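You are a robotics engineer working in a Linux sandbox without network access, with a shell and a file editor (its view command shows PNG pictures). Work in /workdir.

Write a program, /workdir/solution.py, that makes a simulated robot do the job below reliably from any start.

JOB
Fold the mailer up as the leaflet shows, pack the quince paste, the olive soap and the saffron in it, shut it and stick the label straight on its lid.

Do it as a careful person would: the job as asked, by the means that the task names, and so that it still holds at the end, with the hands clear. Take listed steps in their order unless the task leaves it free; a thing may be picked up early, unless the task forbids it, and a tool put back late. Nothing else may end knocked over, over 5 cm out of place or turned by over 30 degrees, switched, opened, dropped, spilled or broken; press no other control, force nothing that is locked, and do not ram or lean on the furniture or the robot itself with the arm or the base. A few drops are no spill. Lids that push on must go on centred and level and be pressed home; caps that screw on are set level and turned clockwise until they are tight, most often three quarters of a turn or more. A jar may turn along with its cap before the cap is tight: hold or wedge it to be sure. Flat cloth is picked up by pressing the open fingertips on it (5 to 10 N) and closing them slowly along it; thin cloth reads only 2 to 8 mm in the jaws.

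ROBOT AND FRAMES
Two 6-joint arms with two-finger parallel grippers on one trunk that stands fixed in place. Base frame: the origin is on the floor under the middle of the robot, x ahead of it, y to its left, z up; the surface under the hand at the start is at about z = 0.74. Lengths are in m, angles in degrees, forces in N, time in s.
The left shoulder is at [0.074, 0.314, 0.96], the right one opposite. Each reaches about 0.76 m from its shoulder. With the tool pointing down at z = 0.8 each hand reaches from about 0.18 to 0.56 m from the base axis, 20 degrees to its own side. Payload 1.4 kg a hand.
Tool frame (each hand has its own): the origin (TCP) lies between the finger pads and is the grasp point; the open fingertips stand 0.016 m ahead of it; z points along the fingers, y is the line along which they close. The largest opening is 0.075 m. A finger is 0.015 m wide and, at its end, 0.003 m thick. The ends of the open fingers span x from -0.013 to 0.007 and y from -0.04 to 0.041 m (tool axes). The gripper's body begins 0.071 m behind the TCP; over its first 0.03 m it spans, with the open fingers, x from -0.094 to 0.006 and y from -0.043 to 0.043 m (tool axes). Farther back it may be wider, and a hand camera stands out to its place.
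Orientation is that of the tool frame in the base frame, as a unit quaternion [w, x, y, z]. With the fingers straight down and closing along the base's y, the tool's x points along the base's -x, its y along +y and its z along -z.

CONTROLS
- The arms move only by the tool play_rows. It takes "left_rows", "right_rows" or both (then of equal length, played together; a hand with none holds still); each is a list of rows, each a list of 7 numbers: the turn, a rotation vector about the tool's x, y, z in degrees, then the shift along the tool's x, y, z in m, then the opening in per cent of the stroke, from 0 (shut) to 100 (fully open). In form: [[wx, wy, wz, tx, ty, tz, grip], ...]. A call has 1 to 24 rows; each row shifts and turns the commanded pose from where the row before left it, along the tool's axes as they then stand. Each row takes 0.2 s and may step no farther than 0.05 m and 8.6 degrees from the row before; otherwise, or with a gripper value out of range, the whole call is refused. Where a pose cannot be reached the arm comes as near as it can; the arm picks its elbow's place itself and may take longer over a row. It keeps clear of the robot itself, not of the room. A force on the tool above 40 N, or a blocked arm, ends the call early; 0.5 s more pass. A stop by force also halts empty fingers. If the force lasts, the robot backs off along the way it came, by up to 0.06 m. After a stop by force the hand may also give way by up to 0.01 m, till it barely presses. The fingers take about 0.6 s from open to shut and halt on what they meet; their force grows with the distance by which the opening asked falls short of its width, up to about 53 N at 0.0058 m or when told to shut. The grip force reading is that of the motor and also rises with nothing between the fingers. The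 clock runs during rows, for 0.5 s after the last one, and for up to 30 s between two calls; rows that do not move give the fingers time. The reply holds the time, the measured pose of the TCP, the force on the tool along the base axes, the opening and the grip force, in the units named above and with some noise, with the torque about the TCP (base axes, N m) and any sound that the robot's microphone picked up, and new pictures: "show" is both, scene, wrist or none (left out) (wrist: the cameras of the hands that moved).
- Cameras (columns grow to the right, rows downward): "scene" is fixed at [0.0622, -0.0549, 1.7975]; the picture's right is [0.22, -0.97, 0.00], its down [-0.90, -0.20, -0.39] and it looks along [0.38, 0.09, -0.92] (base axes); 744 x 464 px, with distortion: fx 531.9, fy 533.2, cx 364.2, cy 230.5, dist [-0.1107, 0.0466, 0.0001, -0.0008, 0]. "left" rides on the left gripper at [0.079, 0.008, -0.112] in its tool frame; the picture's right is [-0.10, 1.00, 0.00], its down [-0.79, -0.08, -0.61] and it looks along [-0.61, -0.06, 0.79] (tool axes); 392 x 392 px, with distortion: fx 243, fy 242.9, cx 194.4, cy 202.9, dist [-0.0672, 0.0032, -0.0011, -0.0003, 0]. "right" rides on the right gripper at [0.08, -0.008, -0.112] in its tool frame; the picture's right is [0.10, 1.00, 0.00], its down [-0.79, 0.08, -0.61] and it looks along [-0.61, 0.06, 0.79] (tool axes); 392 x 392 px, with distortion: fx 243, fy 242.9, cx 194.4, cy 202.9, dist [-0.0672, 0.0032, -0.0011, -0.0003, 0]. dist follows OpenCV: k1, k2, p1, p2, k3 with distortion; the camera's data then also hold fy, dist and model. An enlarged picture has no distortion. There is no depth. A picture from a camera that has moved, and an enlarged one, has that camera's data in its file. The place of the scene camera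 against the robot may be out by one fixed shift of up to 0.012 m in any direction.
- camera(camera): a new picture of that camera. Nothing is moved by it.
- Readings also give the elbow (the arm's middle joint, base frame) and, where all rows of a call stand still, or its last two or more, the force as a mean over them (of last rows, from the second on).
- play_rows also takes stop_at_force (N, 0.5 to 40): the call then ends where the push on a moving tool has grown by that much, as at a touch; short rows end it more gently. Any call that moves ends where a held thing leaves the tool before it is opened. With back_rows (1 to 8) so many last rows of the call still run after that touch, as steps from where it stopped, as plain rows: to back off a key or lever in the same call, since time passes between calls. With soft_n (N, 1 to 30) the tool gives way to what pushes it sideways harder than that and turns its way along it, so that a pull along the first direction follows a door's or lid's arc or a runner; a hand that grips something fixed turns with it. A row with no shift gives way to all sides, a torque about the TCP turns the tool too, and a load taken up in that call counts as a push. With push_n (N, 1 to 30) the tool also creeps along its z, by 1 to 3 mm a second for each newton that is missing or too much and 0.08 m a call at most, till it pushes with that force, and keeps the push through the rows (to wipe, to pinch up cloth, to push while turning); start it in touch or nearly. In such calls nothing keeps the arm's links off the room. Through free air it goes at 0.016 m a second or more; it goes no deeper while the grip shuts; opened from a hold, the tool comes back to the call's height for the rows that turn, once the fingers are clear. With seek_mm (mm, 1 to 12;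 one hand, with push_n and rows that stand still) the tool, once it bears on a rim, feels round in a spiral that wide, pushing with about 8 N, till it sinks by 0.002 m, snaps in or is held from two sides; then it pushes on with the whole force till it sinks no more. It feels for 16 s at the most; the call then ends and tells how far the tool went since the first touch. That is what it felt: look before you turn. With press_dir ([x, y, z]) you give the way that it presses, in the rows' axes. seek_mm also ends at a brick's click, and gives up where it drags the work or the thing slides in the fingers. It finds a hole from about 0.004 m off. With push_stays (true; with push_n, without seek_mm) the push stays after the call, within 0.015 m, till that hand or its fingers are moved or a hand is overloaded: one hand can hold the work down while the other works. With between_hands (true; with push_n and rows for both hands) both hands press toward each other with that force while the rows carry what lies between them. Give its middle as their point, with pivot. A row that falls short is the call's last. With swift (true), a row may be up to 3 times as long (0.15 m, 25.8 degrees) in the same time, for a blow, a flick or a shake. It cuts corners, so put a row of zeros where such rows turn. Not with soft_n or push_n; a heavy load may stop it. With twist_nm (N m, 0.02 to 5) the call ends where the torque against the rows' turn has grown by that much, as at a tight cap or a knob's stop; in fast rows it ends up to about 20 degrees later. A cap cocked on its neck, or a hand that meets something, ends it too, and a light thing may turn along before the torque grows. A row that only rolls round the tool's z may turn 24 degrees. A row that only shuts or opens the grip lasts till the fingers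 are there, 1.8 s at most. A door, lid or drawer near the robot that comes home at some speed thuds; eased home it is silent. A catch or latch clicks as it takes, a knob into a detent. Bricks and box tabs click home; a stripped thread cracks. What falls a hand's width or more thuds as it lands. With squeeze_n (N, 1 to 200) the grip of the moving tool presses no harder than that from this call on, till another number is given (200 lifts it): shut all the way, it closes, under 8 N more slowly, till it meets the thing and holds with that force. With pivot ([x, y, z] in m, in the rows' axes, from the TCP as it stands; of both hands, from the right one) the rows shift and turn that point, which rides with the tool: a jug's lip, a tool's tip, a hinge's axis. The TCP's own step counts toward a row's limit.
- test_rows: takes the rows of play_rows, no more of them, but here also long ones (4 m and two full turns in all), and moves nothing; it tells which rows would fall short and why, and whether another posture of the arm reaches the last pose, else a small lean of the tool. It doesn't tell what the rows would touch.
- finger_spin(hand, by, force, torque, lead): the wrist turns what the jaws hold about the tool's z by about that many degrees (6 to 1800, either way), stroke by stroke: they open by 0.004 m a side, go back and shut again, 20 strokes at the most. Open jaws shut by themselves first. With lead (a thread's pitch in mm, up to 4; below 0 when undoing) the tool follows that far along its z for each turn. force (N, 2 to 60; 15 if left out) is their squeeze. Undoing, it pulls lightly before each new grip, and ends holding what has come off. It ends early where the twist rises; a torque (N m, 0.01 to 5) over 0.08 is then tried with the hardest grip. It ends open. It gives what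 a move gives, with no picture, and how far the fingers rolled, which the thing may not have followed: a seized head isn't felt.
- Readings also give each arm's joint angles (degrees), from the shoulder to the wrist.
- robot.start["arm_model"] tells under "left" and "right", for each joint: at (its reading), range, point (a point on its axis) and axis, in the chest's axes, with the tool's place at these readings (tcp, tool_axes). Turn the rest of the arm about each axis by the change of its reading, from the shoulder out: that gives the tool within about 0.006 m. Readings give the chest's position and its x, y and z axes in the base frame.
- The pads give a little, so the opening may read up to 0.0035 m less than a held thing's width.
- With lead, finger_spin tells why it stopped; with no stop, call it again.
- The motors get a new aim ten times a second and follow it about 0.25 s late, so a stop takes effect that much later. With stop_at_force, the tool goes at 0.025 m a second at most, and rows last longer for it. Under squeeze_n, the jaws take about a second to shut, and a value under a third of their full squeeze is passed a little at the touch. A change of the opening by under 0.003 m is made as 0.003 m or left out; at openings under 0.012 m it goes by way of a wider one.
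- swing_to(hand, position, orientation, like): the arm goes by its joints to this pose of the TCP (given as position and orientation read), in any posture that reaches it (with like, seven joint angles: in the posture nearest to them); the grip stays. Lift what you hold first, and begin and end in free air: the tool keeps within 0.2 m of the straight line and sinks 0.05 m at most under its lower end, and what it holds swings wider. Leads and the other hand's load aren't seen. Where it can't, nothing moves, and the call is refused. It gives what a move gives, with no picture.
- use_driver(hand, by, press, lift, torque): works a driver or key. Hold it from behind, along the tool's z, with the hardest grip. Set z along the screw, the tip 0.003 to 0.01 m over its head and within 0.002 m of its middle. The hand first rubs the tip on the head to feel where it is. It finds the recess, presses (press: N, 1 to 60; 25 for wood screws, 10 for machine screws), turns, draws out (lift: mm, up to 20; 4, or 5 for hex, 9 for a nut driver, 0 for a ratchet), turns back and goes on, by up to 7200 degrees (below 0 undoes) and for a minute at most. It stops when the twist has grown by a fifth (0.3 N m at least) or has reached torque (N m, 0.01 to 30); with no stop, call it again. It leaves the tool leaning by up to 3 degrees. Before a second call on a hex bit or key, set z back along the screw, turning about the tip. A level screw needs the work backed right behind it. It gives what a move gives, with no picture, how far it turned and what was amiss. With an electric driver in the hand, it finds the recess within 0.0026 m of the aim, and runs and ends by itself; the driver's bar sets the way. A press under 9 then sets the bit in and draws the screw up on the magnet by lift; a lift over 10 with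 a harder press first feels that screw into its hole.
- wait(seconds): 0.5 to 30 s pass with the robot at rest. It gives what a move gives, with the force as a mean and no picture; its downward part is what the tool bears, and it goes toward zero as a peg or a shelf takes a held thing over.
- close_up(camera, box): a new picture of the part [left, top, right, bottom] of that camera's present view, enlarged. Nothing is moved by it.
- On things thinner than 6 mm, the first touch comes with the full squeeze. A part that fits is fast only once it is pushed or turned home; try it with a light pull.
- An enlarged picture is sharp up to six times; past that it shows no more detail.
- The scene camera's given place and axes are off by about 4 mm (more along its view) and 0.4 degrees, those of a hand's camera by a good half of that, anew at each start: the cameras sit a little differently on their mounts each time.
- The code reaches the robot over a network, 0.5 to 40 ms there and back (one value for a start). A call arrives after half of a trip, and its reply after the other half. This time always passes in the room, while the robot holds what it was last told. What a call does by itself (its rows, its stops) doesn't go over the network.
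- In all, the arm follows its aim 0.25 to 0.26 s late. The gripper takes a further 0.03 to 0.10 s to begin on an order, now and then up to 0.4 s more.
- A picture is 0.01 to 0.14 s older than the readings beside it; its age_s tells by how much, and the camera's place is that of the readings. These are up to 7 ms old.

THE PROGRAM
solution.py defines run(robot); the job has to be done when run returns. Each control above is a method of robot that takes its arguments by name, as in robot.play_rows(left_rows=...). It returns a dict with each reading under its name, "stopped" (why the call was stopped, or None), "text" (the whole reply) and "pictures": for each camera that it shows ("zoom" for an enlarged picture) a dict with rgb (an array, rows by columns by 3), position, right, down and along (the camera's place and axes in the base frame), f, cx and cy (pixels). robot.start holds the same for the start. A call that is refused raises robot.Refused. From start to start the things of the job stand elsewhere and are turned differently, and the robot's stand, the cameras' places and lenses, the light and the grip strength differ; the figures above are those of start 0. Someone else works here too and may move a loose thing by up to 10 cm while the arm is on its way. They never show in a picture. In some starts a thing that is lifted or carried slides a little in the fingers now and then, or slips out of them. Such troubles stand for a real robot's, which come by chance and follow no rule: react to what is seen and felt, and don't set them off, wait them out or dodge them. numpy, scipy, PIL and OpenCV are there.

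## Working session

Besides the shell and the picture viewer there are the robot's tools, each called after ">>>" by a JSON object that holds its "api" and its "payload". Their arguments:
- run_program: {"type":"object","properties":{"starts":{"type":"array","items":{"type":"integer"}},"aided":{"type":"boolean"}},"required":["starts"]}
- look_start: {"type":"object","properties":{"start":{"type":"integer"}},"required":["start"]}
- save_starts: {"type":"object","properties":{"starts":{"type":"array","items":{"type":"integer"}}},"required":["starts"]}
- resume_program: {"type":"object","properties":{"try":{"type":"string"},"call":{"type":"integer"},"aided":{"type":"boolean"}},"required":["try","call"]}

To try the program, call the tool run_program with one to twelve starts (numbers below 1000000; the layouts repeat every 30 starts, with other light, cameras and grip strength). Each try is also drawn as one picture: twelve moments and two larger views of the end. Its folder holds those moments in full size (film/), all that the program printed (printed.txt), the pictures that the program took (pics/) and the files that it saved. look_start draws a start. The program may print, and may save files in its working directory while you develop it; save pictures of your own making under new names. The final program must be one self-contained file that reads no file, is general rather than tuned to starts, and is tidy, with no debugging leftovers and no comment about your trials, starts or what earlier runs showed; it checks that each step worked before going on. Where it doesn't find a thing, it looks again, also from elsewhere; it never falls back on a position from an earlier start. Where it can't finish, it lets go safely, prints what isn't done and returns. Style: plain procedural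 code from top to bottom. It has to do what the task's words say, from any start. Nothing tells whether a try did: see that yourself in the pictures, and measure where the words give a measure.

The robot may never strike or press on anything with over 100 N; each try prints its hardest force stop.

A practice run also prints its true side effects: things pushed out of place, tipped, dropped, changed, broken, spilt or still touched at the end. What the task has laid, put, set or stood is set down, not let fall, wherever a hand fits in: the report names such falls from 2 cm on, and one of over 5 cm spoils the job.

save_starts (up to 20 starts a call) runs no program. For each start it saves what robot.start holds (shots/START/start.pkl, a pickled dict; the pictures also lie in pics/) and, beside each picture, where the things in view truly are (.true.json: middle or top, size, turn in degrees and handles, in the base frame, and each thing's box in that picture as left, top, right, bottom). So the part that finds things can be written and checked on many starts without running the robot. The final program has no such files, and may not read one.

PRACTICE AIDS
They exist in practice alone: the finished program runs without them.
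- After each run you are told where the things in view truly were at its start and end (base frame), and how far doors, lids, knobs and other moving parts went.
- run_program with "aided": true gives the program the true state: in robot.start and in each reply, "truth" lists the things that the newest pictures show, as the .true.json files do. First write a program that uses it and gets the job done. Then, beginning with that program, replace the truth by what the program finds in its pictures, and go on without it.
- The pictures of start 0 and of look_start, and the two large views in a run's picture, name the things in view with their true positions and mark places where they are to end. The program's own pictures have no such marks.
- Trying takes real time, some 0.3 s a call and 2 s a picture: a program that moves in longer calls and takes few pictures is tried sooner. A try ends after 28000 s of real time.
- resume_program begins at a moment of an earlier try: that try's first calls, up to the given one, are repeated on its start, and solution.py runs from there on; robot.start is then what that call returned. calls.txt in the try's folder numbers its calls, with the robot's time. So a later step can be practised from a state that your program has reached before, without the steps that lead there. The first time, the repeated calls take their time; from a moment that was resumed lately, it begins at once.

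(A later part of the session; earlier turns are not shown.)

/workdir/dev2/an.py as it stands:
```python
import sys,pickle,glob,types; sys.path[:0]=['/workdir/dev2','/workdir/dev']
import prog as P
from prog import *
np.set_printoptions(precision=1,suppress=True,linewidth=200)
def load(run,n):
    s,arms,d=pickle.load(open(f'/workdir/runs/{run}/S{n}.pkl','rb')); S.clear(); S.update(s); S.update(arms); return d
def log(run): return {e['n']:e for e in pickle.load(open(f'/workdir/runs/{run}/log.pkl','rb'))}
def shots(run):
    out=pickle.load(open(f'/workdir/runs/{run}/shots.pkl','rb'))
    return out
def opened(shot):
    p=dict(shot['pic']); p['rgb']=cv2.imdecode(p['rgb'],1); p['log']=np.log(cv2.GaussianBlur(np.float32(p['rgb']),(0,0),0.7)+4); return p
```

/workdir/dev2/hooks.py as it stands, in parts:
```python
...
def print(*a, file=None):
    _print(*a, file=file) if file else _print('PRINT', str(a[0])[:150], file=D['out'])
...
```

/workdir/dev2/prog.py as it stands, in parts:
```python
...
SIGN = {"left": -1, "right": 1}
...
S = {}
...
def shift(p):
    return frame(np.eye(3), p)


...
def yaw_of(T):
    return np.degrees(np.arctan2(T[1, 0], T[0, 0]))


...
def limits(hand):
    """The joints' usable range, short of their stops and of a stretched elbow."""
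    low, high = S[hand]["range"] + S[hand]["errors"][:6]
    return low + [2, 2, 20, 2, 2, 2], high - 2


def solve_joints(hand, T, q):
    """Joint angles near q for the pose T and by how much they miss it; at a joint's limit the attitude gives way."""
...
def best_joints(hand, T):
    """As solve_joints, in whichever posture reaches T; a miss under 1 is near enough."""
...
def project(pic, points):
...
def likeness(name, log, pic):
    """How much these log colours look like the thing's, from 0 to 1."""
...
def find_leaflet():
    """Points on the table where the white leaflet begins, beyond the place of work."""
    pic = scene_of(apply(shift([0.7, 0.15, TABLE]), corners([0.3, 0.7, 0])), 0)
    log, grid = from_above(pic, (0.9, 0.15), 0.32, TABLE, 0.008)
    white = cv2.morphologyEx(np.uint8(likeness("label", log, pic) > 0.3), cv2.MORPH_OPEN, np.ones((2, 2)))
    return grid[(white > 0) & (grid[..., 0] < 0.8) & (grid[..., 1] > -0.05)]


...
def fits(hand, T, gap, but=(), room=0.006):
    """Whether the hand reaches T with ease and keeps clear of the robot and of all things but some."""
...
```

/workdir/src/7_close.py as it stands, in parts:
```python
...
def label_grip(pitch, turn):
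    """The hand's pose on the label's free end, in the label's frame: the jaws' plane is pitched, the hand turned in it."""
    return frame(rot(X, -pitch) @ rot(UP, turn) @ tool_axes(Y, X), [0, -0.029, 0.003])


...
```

```bash
cd /workdir; grep -n "push_wing\|see @8\|see @9" runs/097_start34/log.txt | cut -c1-200 | head -12; n=$(grep "push_wing(right" runs/097_start34/log.txt | head -1 | sed -E 's/.*@([0-9]+)-([0-9]+).*/\1 \2/'); /tmp/g 097_start34 $n 's/ LBE.*LW/ LW/; s/ RBE.*RT[0-9]+//; s/M\([^)]*\) //'
```

```text
98:.push_wing(left) @790-817 855s M(402,66,-78.3) t0 mine[0.6,-1.5,-0.3] ba89 fr91 LBE90 LFE90 LI99 LO90 LT80 LW100 li-3 RBE90 RFE90 RI99 RO90 RT81 tu6
99:.see @820 ls [0.6,-0.6,-0.4]->[-1.3,-1.5,0.1] m0.01 tu14/6 *LW103/100
100:..see @833 lrs [-1.3,-1.5,-0.9]->[-0.7,-2.6,-0.8] m0.01 
104:.see @844 rs [2.3,-3.6,-0.7]->[-0.7,-1.5,-0.9] m0.01 
105:.push_wing(right) @844-871 912s M(407,103,-98.3) t0 mine[-1.0,0.5,0.1] ba91 fr90 LBE90 LFE90 LI99 LO90 LT80 LW100 li3 RBE90 RFE90 RI99 RO90 RT81 RW8 tu15
106:.see @874 rs [-0.7,0.4,-0.3]->[-0.2,-1.4,-0.3] m0.02 *RW10/8
107:.push_wing(right) @874-901 941s M(407,103,-98.3) t0 mine[-0.2,-1.4,-0.3] ba91 fr90 LBE90 LFE90 LI99 LO90 LT80 LW100 li4 RBE90 RFE90 RI99 RO90 RT81 RW10 tu16
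108:.see @904 rs [-0.8,-1.4,-0.3]->[0.0,-1.2,-0.7] m0.01 *RW10/10
112:.see @928 lrs [0.0,-1.2,-0.7]->[0.4,-2.5,0.2] m0.02 *li6/4 *tu15/16 *LW102/100 *RW12/10
113:..see @935 lrs [0.4,-2.5,0.2]->[0.3,-2.1,-0.2] m0.02 
117:.see @946 rs [2.7,-3.2,-0.6]->[0.5,-1.7,-0.5] m0.02 
118:.push_wing(right) @946-973 1020s M(410,101,-97.3) t0 mine[-0.5,-1.9,-0.5] ba91 fr90 LBE90 LFE90 LI99 LO90 LT80 LW99 li5 RBE90 RFE90 RI99 RO90 RT81 RW10 tu16
846 push_wing:1763 |r p[157,95,141] e[2,-2,-3] F[1,0,0] g20 |t0 ba89 fr90 LW100 li-3 tu14
848 push_wing:1764 |l p[-37,-55,42] e[-1,-4,-3] F[1,1,16] g3/50 |r p[125,91,101] e[3,-2,-4] F[1,1,2] g20 |t0 ba89 fr90 LW100 li-3 tu14
850 push_wing:1765 |r p[129,79,104] e[3,-1,-4] F[-1,6,0] g20 |t0 ba89 fr90 LW100 li-3 tu14
852 push_wing:1765 |r p[125,62,107] e[0,-5,-3] F[1,4,-1] g38 |t1 ba89 fr91 LW100 li-3 RW14 tu14
854 push_wing:1765 |r p[116,65,114] e[0,4,1] F[2,4,-1] g60 |t1 ba89 fr91 LW100 li-3 RW21 tu14
856 push_wing:1766 |r p[104,68,119] e[3,10,-1] F[3,1,-1] g70 |t1 ba89 fr91 LW100 li-3 RW23 tu14
858 push_wing:1766 |r p[92,69,122] e[6,13,-1] F[8,-1,1] g70 |t1 ba89 fr91 LW100 li12 RW21 tu14
860 push_wing:1766 |r p[65,70,127] e[-5,11,5] F[4,-1,1] g70 |t1 ba89 fr91 LW100 li16 RW9 tu14
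862 push_wing:1766 |r p[60,69,125] e[-1,6,4] F[3,1,1] g70 |t1 ba89 fr91 LW100 li16 RW9 tu14
864 push_wing:1767 |r p[44,57,122] e[-2,-2,-2] F[3,-3,0] g0/38 |t0 ba89 fr90 LW100 li4 RW9 tu15
867 push_wing:1770 |r p[90,70,127] e[-5,13,4] F[-3,4,0] g70 |t1 ba89 fr91 LW100 li13 RW10 tu15
869 push_wing:1771 |l p[-37,-56,42] e[-1,-5,-3] F[-1,0,3] g3/50 |r p[146,60,165] e[0,-2,-2] F[-2,0,-3] g71 |t0 ba91 fr90 LW100 li3 RW8 tu15
871 push_wing:1772 |r p[244,-42,168] e[2,-6,-2] F[-1,3,0] g71 |t0 ba91 fr90 LW100 li3 RW8 tu15
```

```bash
cd /workdir; for r in 31:left 31:right 44:right 39:right; do k=${r%:*}; h=${r#*:}; n=$(grep "push_wing($h" runs/097_start$k/log.txt | head -1 | sed -E 's/.*@([0-9]+)-([0-9]+).*/\1/'); echo $r; /tmp/g 097_start$k $((n+5)) $((n+19)) 's/ LBE.*LT[0-9]+//; s/ RBE.*RT[0-9]+//; s/M\([^)]*\) //; s/push_wing:17//; s/ fr[0-9]+//'; done; grep -h "push_wing" runs/097_*/log.txt | sed -E 's/ M\(.*LT[0-9]+//; s/ RBE.*RT[0-9]+//; s/@[0-9-]+ [0-9]+s//' | tr '\n' ';' | sed 's/.push_wing//g'
```

```text
31:left
832 65 |l p[-126,83,108] e[0,3,1] F[0,6,-1] g20 |t0 ba90 LW3 li-14 tu18
834 65 |l p[-124,63,110] e[0,-4,0] F[-2,8,-2] g38 |t1 ba90 LW17 li-14 tu18
836 65 |l p[-116,59,113] e[0,-2,0] F[-2,4,-1] g60 |t1 ba90 LW43 li-14 tu18
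838 66 |l p[-101,62,122] e[0,4,2] F[-1,5,0] g70 |t1 ba90 LW66 li-5 tu18
840 66 |l p[-84,53,124] e[2,-3,1] F[-2,4,-1] g70 |t0 ba90 LW95 li-11 tu18
842 66 |l p[-69,61,120] e[1,2,-2] F[-2,0,-1] g70 |t0 ba90 LW114 li-14 tu18
844 66 |l p[-60,65,121] e[0,2,0] F[-2,-3,0] g70 |t0 ba90 LW125 li-15 tu18
31:right
886 65 |r p[130,80,105] e[4,0,-2] F[-1,3,-1] g20 |t0 ba90 LW99 li-13 RW2 tu15
888 65 |r p[126,62,108] e[2,-5,-2] F[0,7,-1] g37 |t1 ba90 LW99 li-13 RW19 tu15
890 65 |r p[115,60,114] e[-1,-2,1] F[2,4,-1] g60 |t1 ba90 LW99 li-13 RW48 tu15
892 66 |r p[102,60,119] e[2,2,-1] F[0,4,-2] g70 |t1 ba90 LW99 li-13 RW66 tu15
894 66 |r p[84,57,124] e[-2,1,2] F[3,-1,1] g70 |t0 ba90 LW99 li-10 RW93 tu15
896 66 |r p[69,59,122] e[-1,1,0] F[3,-3,0] g70 |t0 ba90 LW99 li-13 RW112 tu15
898 66 |r p[64,62,119] e[3,-1,-2] F[4,-5,-1] g70 |t0 ba90 LW99 li-14 RW119 tu15
44:right
948 65 |r p[130,79,105] e[4,-1,-3] F[-2,8,-2] g20 |t0 ba90 LW100 li-12 tu15
950 65 |r p[126,62,107] e[1,-5,-3] F[1,9,-1] g38 |t1 ba90 LW100 li-12 RW16 tu15
952 65 |r p[117,62,112] e[1,0,0] F[2,0,-2] g60 |t1 ba90 LW100 li-12 RW38 tu15
954 66 |r p[104,61,117] e[4,3,-3] F[3,0,-2] g70 |t1 ba90 LW100 li-12 RW59 tu15
956 66 |r p[86,55,121] e[0,-1,-2] F[4,-3,1] g70 |t0 ba90 LW100 li-9 RW91 tu15
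958 66 |r p[68,58,121] e[-2,-1,-1] F[5,-7,0] g70 |t0 ba90 LW100 li-13 RW114 tu15
960 66 |r p[61,64,121] e[0,1,0] F[4,-5,1] g70 |t0 ba90 LW100 li-14 RW124 tu15
39:right
890 65 |r p[128,78,104] e[2,-2,-3] F[-1,4,0] g20 |t0 ba89 LW100 tu15
892 65 |r p[127,62,108] e[2,-5,-3] F[0,5,-1] g38 |t0 ba89 LW100 RW14 tu15
894 65 |r p[115,64,113] e[-1,3,0] F[2,3,-1] g60 |t1 ba89 LW100 RW21 tu15
896 66 |r p[105,67,119] e[4,8,-1] F[5,1,-1] g70 |t1 ba91 LW100 RW23 tu15
898 66 |r p[90,70,121] e[4,14,-1] F[6,-2,0] g70 |t2 ba91 LW100 li11 RW21 tu15
900 66 |r p[66,69,126] e[-5,11,4] F[6,-3,2] g70 |t2 ba91 LW100 li16 RW9 tu15
902 66 |r p[60,71,124] e[-1,8,3] F[5,0,1] g70 |t2 ba91 LW100 li15 RW9 tu15
(left)  LW100 li-11 tu7;(right)  LW100 li-11 RW100 tu6;(left)  LW99 li-13 tu7;(right)  LW99 li-12 RW100 tu7;(left)  LW100 li-3 tu6;(right)  LW100 li3 RW8 tu15;(right)  LW100 li4 RW10 tu16;(right)  LW99 li5 RW10 tu16;(right)  LW99 li5 RW10 tu16;(right)  LW99 li5 RW10 tu16;(right)  LW99 li6 RW10 tu16;(left)  LW100 li-12 tu7;(right)  LW100 li-11 RW100 tu7;(left)  LW100 li-2 tu6;(right)  LW100 li2 RW8 tu16;(right)  LW100 li3 RW9 tu16;(right)  LW99 li4 RW10 tu16;(right)  LW99 li4 RW10 tu16;(right)  LW99 li5 RW10 tu17;(right)  LW99 li5 RW11 tu17;(left)  LW100 li-12 tu7;(right)  LW100 li-11 RW100 tu8;(left)  LW100 li-12 tu8;(right)  LW100 li-12 RW100 tu7;(left)  LW100 li-12 tu7;(right)  LW100 li-12 RW100 tu7;(left)  LW100 li-12 tu7;(right)  LW100 li-12 RW100 tu7;(left)  LW100 li-11 tu8;(right)  LW100 li-11 RW100 tu6;
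```

```bash
cd /workdir; /tmp/g 097_start38 600 632 's/M\([^)]*\) //; s/ RBE.*//; s/ LBE[0-9]+ LFE[0-9]+//; s/latch_side:/L/' 220; sed -n '/latch_side(left) @606/,$p' runs/097_start38/log.txt | cut -c1-250 | grep -v PRINT | head -16
```

```text
600 roll_side:1681 |l p[-102,-4,77] e[-1,-1,-1] F[-2,-1,2] g75 |r p[43,-53,34] e[-1,0,-2] F[3,2,12] g2/56 |t0 ba89 fr90 LI9 LO90 LT13 li-12
602 roll_side:1681 |l p[-88,-5,69] e[0,-1,-1] F[-2,0,4] g75 |r p[43,-53,34] e[-1,0,-2] F[2,2,12] g2/57 |t0 ba89 fr90 LI13 LO90 LT33 li-12
604 roll_side:1681 |l p[-81,-5,60] e[1,-2,-2] F[-2,2,4] g75 |r p[43,-53,34] e[-1,0,-2] F[3,2,12] g2/58 |t0 ba89 fr90 LI13 LO90 LT49 li-12
606 roll_side:1682 |l p[-78,-13,22] e[1,-5,-5] F[-1,-4,2] g35 |t0 ba89 fr90 LI55 LO90 LT99 li-12
608 L1693 |l p[-72,-11,10] e[5,-3,-4] F[-2,-3,2] g38 |r p[44,-54,34] e[0,-1,-2] F[-1,0,14] g2/57 |t0 ba89 fr90 LI54 LO90 LT99 li-12
611 L1701 |l p[-78,-10,10] e[1,-2,-5] F[2,1,-5] g29/4 |t0 ba89 fr90 LI63 LO89 LT98 li-12
613 L1701 |l p[-79,-11,11] e[2,-3,-4] F[0,0,-1] g27 |t0 ba89 fr90 LI70 LO89 LT93 li-12
  !! 613 L1701 stopped in row 2 (left hand): the held thing left the tool; the commanded pose is now the measured one  
615 L1701 |r p[44,-55,34] e[0,-2,-2] F[4,0,14] g2/57 |t0 ba89 fr90 LI70 LO89 LT93 li-12
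617 L1701 |l p[-78,-10,13] e[3,-2,-2] F[1,2,-3] g27 |t0 ba89 fr90 LI68 LO89 LT94 li-12
619 L1701 |l p[-79,-9,14] e[3,-1,-1] F[1,2,1] g25/8 |t0 ba89 fr90 LI75 LO89 LT90 li-12
621 L1701 |l p[-80,-9,14] e[4,-1,-1] F[1,2,1] g22/8 |t0 ba89 fr90 LI83 LO89 LT84 li-12
623 L1701 |l p[-83,-10,14] e[3,-2,-1] F[0,0,1] g18/6 |t0 ba89 fr90 LI94 LO89 LT77 li-12
  !! 623 L1701 stopped in row 2 (left hand): the held thing left the tool; the commanded pose is now the measured one  
625 L1701 |r p[44,-55,34] e[0,-2,-2] F[0,1,14] g2/57 |t0 ba89 fr90 LI94 LO89 LT77 li-12
627 L1701 |l p[-83,-9,15] e[3,-1,0] F[0,0,-4] g18/6 |t0 ba89 fr90 LI94 LO89 LT76 li-12
629 L1701 |l p[-84,-10,15] e[3,-2,0] F[1,2,0] g15/7 |t0 ba89 fr90 LI101 LO89 LT72 li-12
631 L1701 |l p[-87,-10,15] e[3,-2,-2] F[0,0,0] g8/57 |t0 ba89 fr89 LI106 LO90 LT74 li-12
  !! 631 L1701 stopped in row 2 (right hand): the force on the tool passed its limit at 40 N (the readings are from after the stop); the commanded pose is now the measured one  
.latch_side(left) @606-631 TROUBLE stopped in row 2 (right hand): the force on the tool passed its limit at 40 N (the readings are from after the stop); the commanded pose is now the measured one M(418,106,-85.4) t0 mine[-2.7,-4.9,-0.1] ba89 fr89 LBE
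FAIL stopped in row 2 (right hand): the force on the tool passed its limit at 40 N (the readings are from after the stop); the commanded pose is now the measured one ['fold_left_side:1730', 'fold_side:1719', 'latch_side:1701', 'go:462', 'drive:2157',
  !! 640 settle:259  heard: click, click 
.withdraw() @632-648 652s M(417,106,-85.4) t0 mine[-2.6,-3.9,-0.1] ba89 fr90 LBE90 LFE90 LI99 LO90 LT80 li-12 RBE90 RFE90 RI99 RO90 RT80 tu19
.see @655 lrs [-2.6,-3.9,-0.1]->[0.1,-3.6,0.5] m0.01 *li-15/-12 *tu20/19 *LBE78/90 *LFE79/90 *LO96/90 *LT82/80 *LI105/99
..see @662 lrs [0.1,-3.6,0.5]->[-0.4,-2.1,0.2] m0.01 LBE81/90 LFE81/90 LO97/90 LI107/99
..pinch(right) @662-668 678s M(415,106,-85.4) t0 mine[-0.2,-0.1,0.2] ba89 fr90 LBE90 LFE90 LI99 LO90 LT80 li-12 RBE90 RFE90 RI99 RO90 RT80 tu19
..carry((420,110,-86.0)) @668-670 682s M(420,107,-86.4) t0 mine[-1.9,-0.6,0.1] ba89 fr90 LBE90 LFE90 LI99 LO90 LT80 li-12 RBE90 RFE90 RI99 RO90 RT80 tu19
.hand_over(right,(420,110,-86.0)) @655-670 682s M(420,107,-86.4) t0 mine[-1.9,-0.6,0.1] ba89 fr90 LBE90 LFE90 LI99 LO90 LT80 li-12 RBE90 RFE90 RI99 RO90 RT80 tu19
.stand_back_wall_up(left) @670-676 688s M(420,107,-86.4) t0 mine[-1.9,-0.6,0.1] ba89 fr90 LBE90 LFE90 LI99 LO90 LT80 li-12 RBE90 RFE90 RI99 RO90 RT80 tu19
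.roll_side(left) @676-692 700s M(420,107,-86.4) t0 mine[-2.0,-0.5,0.2] ba89 fr90 LBE90 LFE90 LI99 LO90 LT80 li-12 RBE90 RFE90 RI99 RO90 RT80 tu19
.latch_side(left) @692-771 TROUBLE the left side's tabs don't click M(421,106,-86.4) t0 mine[-3.1,-1.5,0.2] ba90 fr90 LBE90 LFE90 LI87 LO90 LT92 li-14 RBE90 RFE90 RI99 RO90 RT80 tu19
FAIL the left side's tabs don't click ['fold_left_side:1730', 'fold_side:1719', 'latch_side:1705'] @771
.withdraw() @772-788 801s M(421,106,-86.4) t0 mine[-3.1,-1.5,0.2] ba90 fr90 LBE90 LFE90 LI87 LO90 LT92 li-14 RBE90 RFE90 RI99 RO90 RT80 tu19
.see @795 lrs [-3.1,-1.5,0.2]->[-1.0,-2.9,-0.1] m0.01 *li-15/-14 *tu18/19 *LBE96/90 *LFE104/90 *LO90/90 *LT110/92 *LI65/87
..see @802 lrs [-1.0,-2.9,-0.1]->[-0.6,-2.1,-0.1] m0.01 LBE96/90 LFE101/90 LT107/92 LI69/87
```

```bash
cd /workdir; ls runs/097_start30/S92*.pkl; cat > /tmp/t1.py <<'E'
import sys; sys.path[:0]=["/workdir/dev2"]
from an import *
load('097_start30',929); hand='right'
print(S[hand]['errors'][:6],S[hand]['errors'][6:9]*1000, limits(hand))
L=S['things']['label'][0]; print(L[:3,3]*1000,yaw_of(L))
for pitch in (30,40):
  for turn in (-15,0,-25,15):
    def moved(back, up): return L @ shift([0, -back, up]) @ label_grip(pitch, turn)
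    print(pitch,turn,fits("right", moved(0,0), 0.03, but=["label", "feeder"]),[(np.round(q).astype(int).tolist(),round(m,1)) for q,m in (best_joints(hand,T) for T in (moved(0.02, 0.1), moved(0.03, 0.03),moved(0,0)))])
T=L @ shift([0, -0.02, 0.1]) @ label_grip(30, -15)
for roll in (0,-80,80): print(solve_joints(hand, T, np.array([30.0 * SIGN[hand], 40, 85, 30, 90, roll])))
E
python3 /tmp/t1.py
```

```text
runs/097_start30/S926.pkl
runs/097_start30/S927.pkl
runs/097_start30/S929.pkl
[ 0.5 -1.4  0.9 -2.5  3.5 -1.2] [ 2.1 20.1  0.8] (array([-145.5,  -87.4,   22.9,  -88.5,    7.5, -117.2]), array([171.5, 114.6, 173.9,  83.5, 179.5, 114.8]))
[ 402.3 -258.5  815. ] 2.187499999997812
30 -15 False [([-35, 30, 162, -87, 8, -117], np.float64(4.0)), ([-37, 47, 103, 78, 33, 115], np.float64(1.0)), ([-33, 52, 106, 71, 30, 115], np.float64(1.3))]
30 0 False [([-34, 33, 103, 84, 37, 115], np.float64(1.9)), ([-35, 48, 95, 84, 42, 115], np.float64(1.0)), ([-30, 55, 93, 84, 41, 115], np.float64(1.2))]
30 -25 False [([-37, 35, 111, 81, 25, 115], np.float64(1.4)), ([-38, 46, 110, 69, 26, 115], np.float64(1.3)), ([-34, 52, 112, 63, 22, 115], np.float64(1.6))]
30 15 False [([-32, 32, 99, 84, 43, 115], np.float64(2.9)), ([-32, 47, 92, 84, 48, 115], np.float64(1.9)), ([-28, 54, 90, 84, 47, 115], np.float64(1.5))]
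40 -15 False [([-35, 34, 102, 84, 36, 115], np.float64(3.0)), ([-36, 44, 104, 73, 37, 115], np.float64(1.7)), ([-32, 49, 107, 67, 34, 115], np.float64(2.0))]
40 0 False [([-33, 32, 100, 84, 42, 115], np.float64(2.1)), ([-33, 48, 91, 84, 47, 115], np.float64(3.7)), ([-29, 52, 94, 80, 44, 115], np.float64(1.7))]
40 -25 False [([-36, 32, 110, 77, 29, 115], np.float64(2.0)), ([-37, 42, 111, 64, 30, 115], np.float64(1.9)), ([-33, 48, 113, 58, 27, 115], np.float64(2.3))]
40 15 False [([-31, 31, 97, 84, 48, 115], np.float64(2.9)), ([-31, 46, 90, 84, 53, 115], np.float64(2.0)), ([-26, 52, 89, 84, 51, 115], np.float64(2.7))]
(array([ -35.3,   30.1,  162.4,  -86.7,    7.5, -117.2]), np.float64(3.984079785375691))
(array([ -35.3,   30.1,  162.4,  -86.7,    7.5, -117.2]), np.float64(3.984079688305452))
(array([-35.3,  35.9, 102.5,  83.5,  31.5, 114.8]), np.float64(4.913285887184016))
```

```bash
cd /workdir; grep -h "find(label" runs/097_*/log.txt | cut -c1-100 | tr '\n' ';'; cat > /tmp/t1.py <<'E'
import sys; sys.path[:0]=["/workdir/dev2"]
from an import *
sh=shots('097_start30')
idx=[i for i,s in enumerate(sh) if 'take_label' in s['fn']][:2]+[i for i,s in enumerate(sh) if 'clear_table' in s['fn']][:2]
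ims=[]
for i in idx:
    pic=opened(sh[i]); like=likeness('label',pic['log'],pic); f=likeness('feeder',pic['log'],pic)
    ims.append(np.vstack([pic['rgb'],np.uint8(np.dstack([like,like,np.maximum(like,f*.6)])*255)]))
cv2.imwrite('/tmp/z.png',cv2.resize(np.hstack(ims),None,fx=.66,fy=.66,interpolation=cv2.INTER_AREA))
E
python3 /tmp/t1.py
```

```text
.find(label) @36-38 42s (544,-234,-103.6) off[-3.7,0.0,0.8];..find(label) @927-929 956s (402,-258,2.2) off[55.3,-130.8,106.6];..find(label) @952-954 981s (405,-258,1.2) off[54.1,-128.3,105.6];..find(label) @977-979 1006s (406,-257,2.5) off[53.0,-128.0,106.9];.find(label) @36-38 44s (518,-203,-91.0) off[-0.4,-3.2,-0.4];..find(label) @961-969 1017s (515,-204,-91.6) off[0.8,-6.4,-1.0];.find(label) @36-38 45s (516,-227,-84.0) off[-0.2,-3.8,-0.7];.find(label) @36-38 43s (627,-207,-124.2) off[-0.2,-0.7,0.6];..find(label) @939-941 971s (627,-207,-124.2) off[-0.2,-0.7,0.6];.find(label) @36-38 43s (526,-359,-87.1) off[-1.9,2.8,0.3];.find(label) @36-38 45s (494,-213,-108.6) off[0.2,-3.3,-0.1];.find(label) @36-38 44s (629,-212,-103.3) off[0.7,-3.5,-0.7];..find(label) @933-935 972s (629,-212,-103.3) off[0.3,-3.3,-0.7];.find(label) @36-38 43s (566,-291,-77.6) off[-0.6,-0.5,-0.1];..find(label) @955-957 1002s (566,-291,-77.3) off[-0.6,-0.3,0.2];.find(label) @36-38 43s (424,-339,-72.3) off[0.6,2.0,-0.5];..find(label) @1023-1031 1068s (420,-339,-72.0) off[-0.6,-1.5,-0.2];.find(label) @36-38 42s (409,-235,-73.9) off[-3.4,-2.1,-0.4];.find(label) @36-38 43s (522,-317,-65.9) off[-1.8,1.1,-0.6];..find(label) @989-997 1024s (519,-319,-65.0) off[-1.2,-1.8,0.3];.find(label) @36-38 43s (485,-304,-60.9) off[-1.9,-2.1,-0.5];..find(label) @954-962 984s (478,-306,-60.6) off[-2.9,-9.2,-0.2];
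```

View /tmp/z.png

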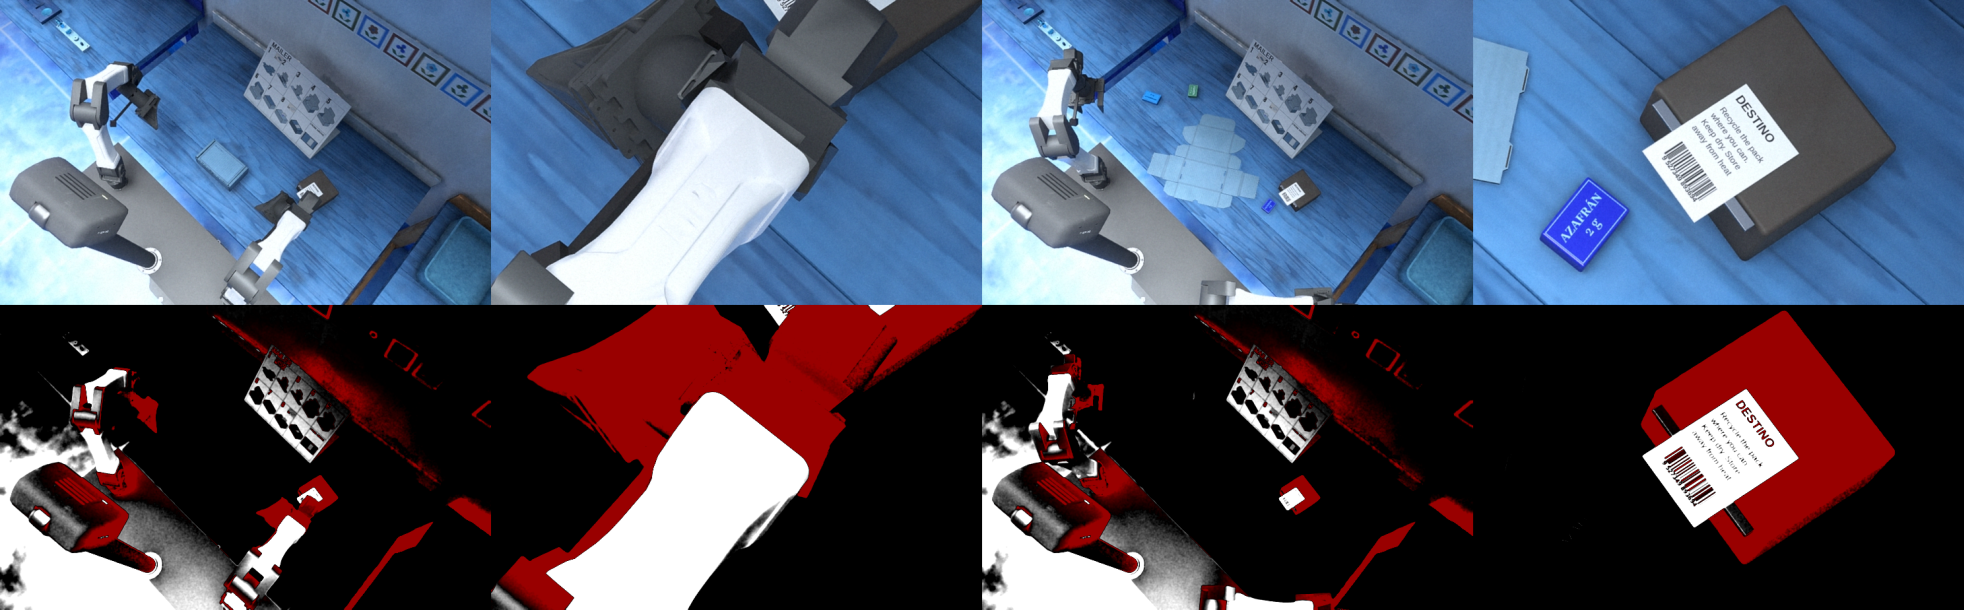

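```bash
cd /workdir; cat > /tmp/t1.py <<'E'
import sys; sys.path[:0]=["/workdir/dev2"]
from an import *
ims=[]
for k in (46,30,31,34,35,38,39,42,43,44,47,48):
  sh=shots(f'097_start{k}')
  for s in [s for s in sh if 'find_leaflet' in s['fn']]:
    pic=opened(s); P.scene_of=lambda *a:pic
    pts=P.find_leaflet(); print(k,len(pts),pts[:,0].min().round(3),np.percentile(pts[:,0],2).round(3),end='; ')
    if k==46:
        im=pic['rgb'].copy()
        for u,v in project(pic,pts): cv2.circle(im,(int(u),int(v)),1,(0,0,255),-1)
        ims.append(im)
cv2.imwrite('/tmp/z.png',np.hstack(ims))
E
python3 /tmp/t1.py
```

```text
46 357 0.58 0.58; 46 262 0.74 0.74; 30 270 0.708 0.716; 31 353 0.716 0.716; 34 262 0.764 0.764; 35 160 0.772 0.772; 38 331 0.692 0.7; 39 516 0.676 0.684; Traceback (most recent call last):
  File "/tmp/t1.py", line 8, in <module>
    pts=P.find_leaflet(); print(k,len(pts),pts[:,0].min().round(3),np.percentile(pts[:,0],2).round(3),end='; ')
                                           ~~~~~~~~~~~~^^
    return umr_minimum(a, axis, None, out, keepdims, initial, where)
ValueError: zero-size array to reduction operation minimum which has no identity
```

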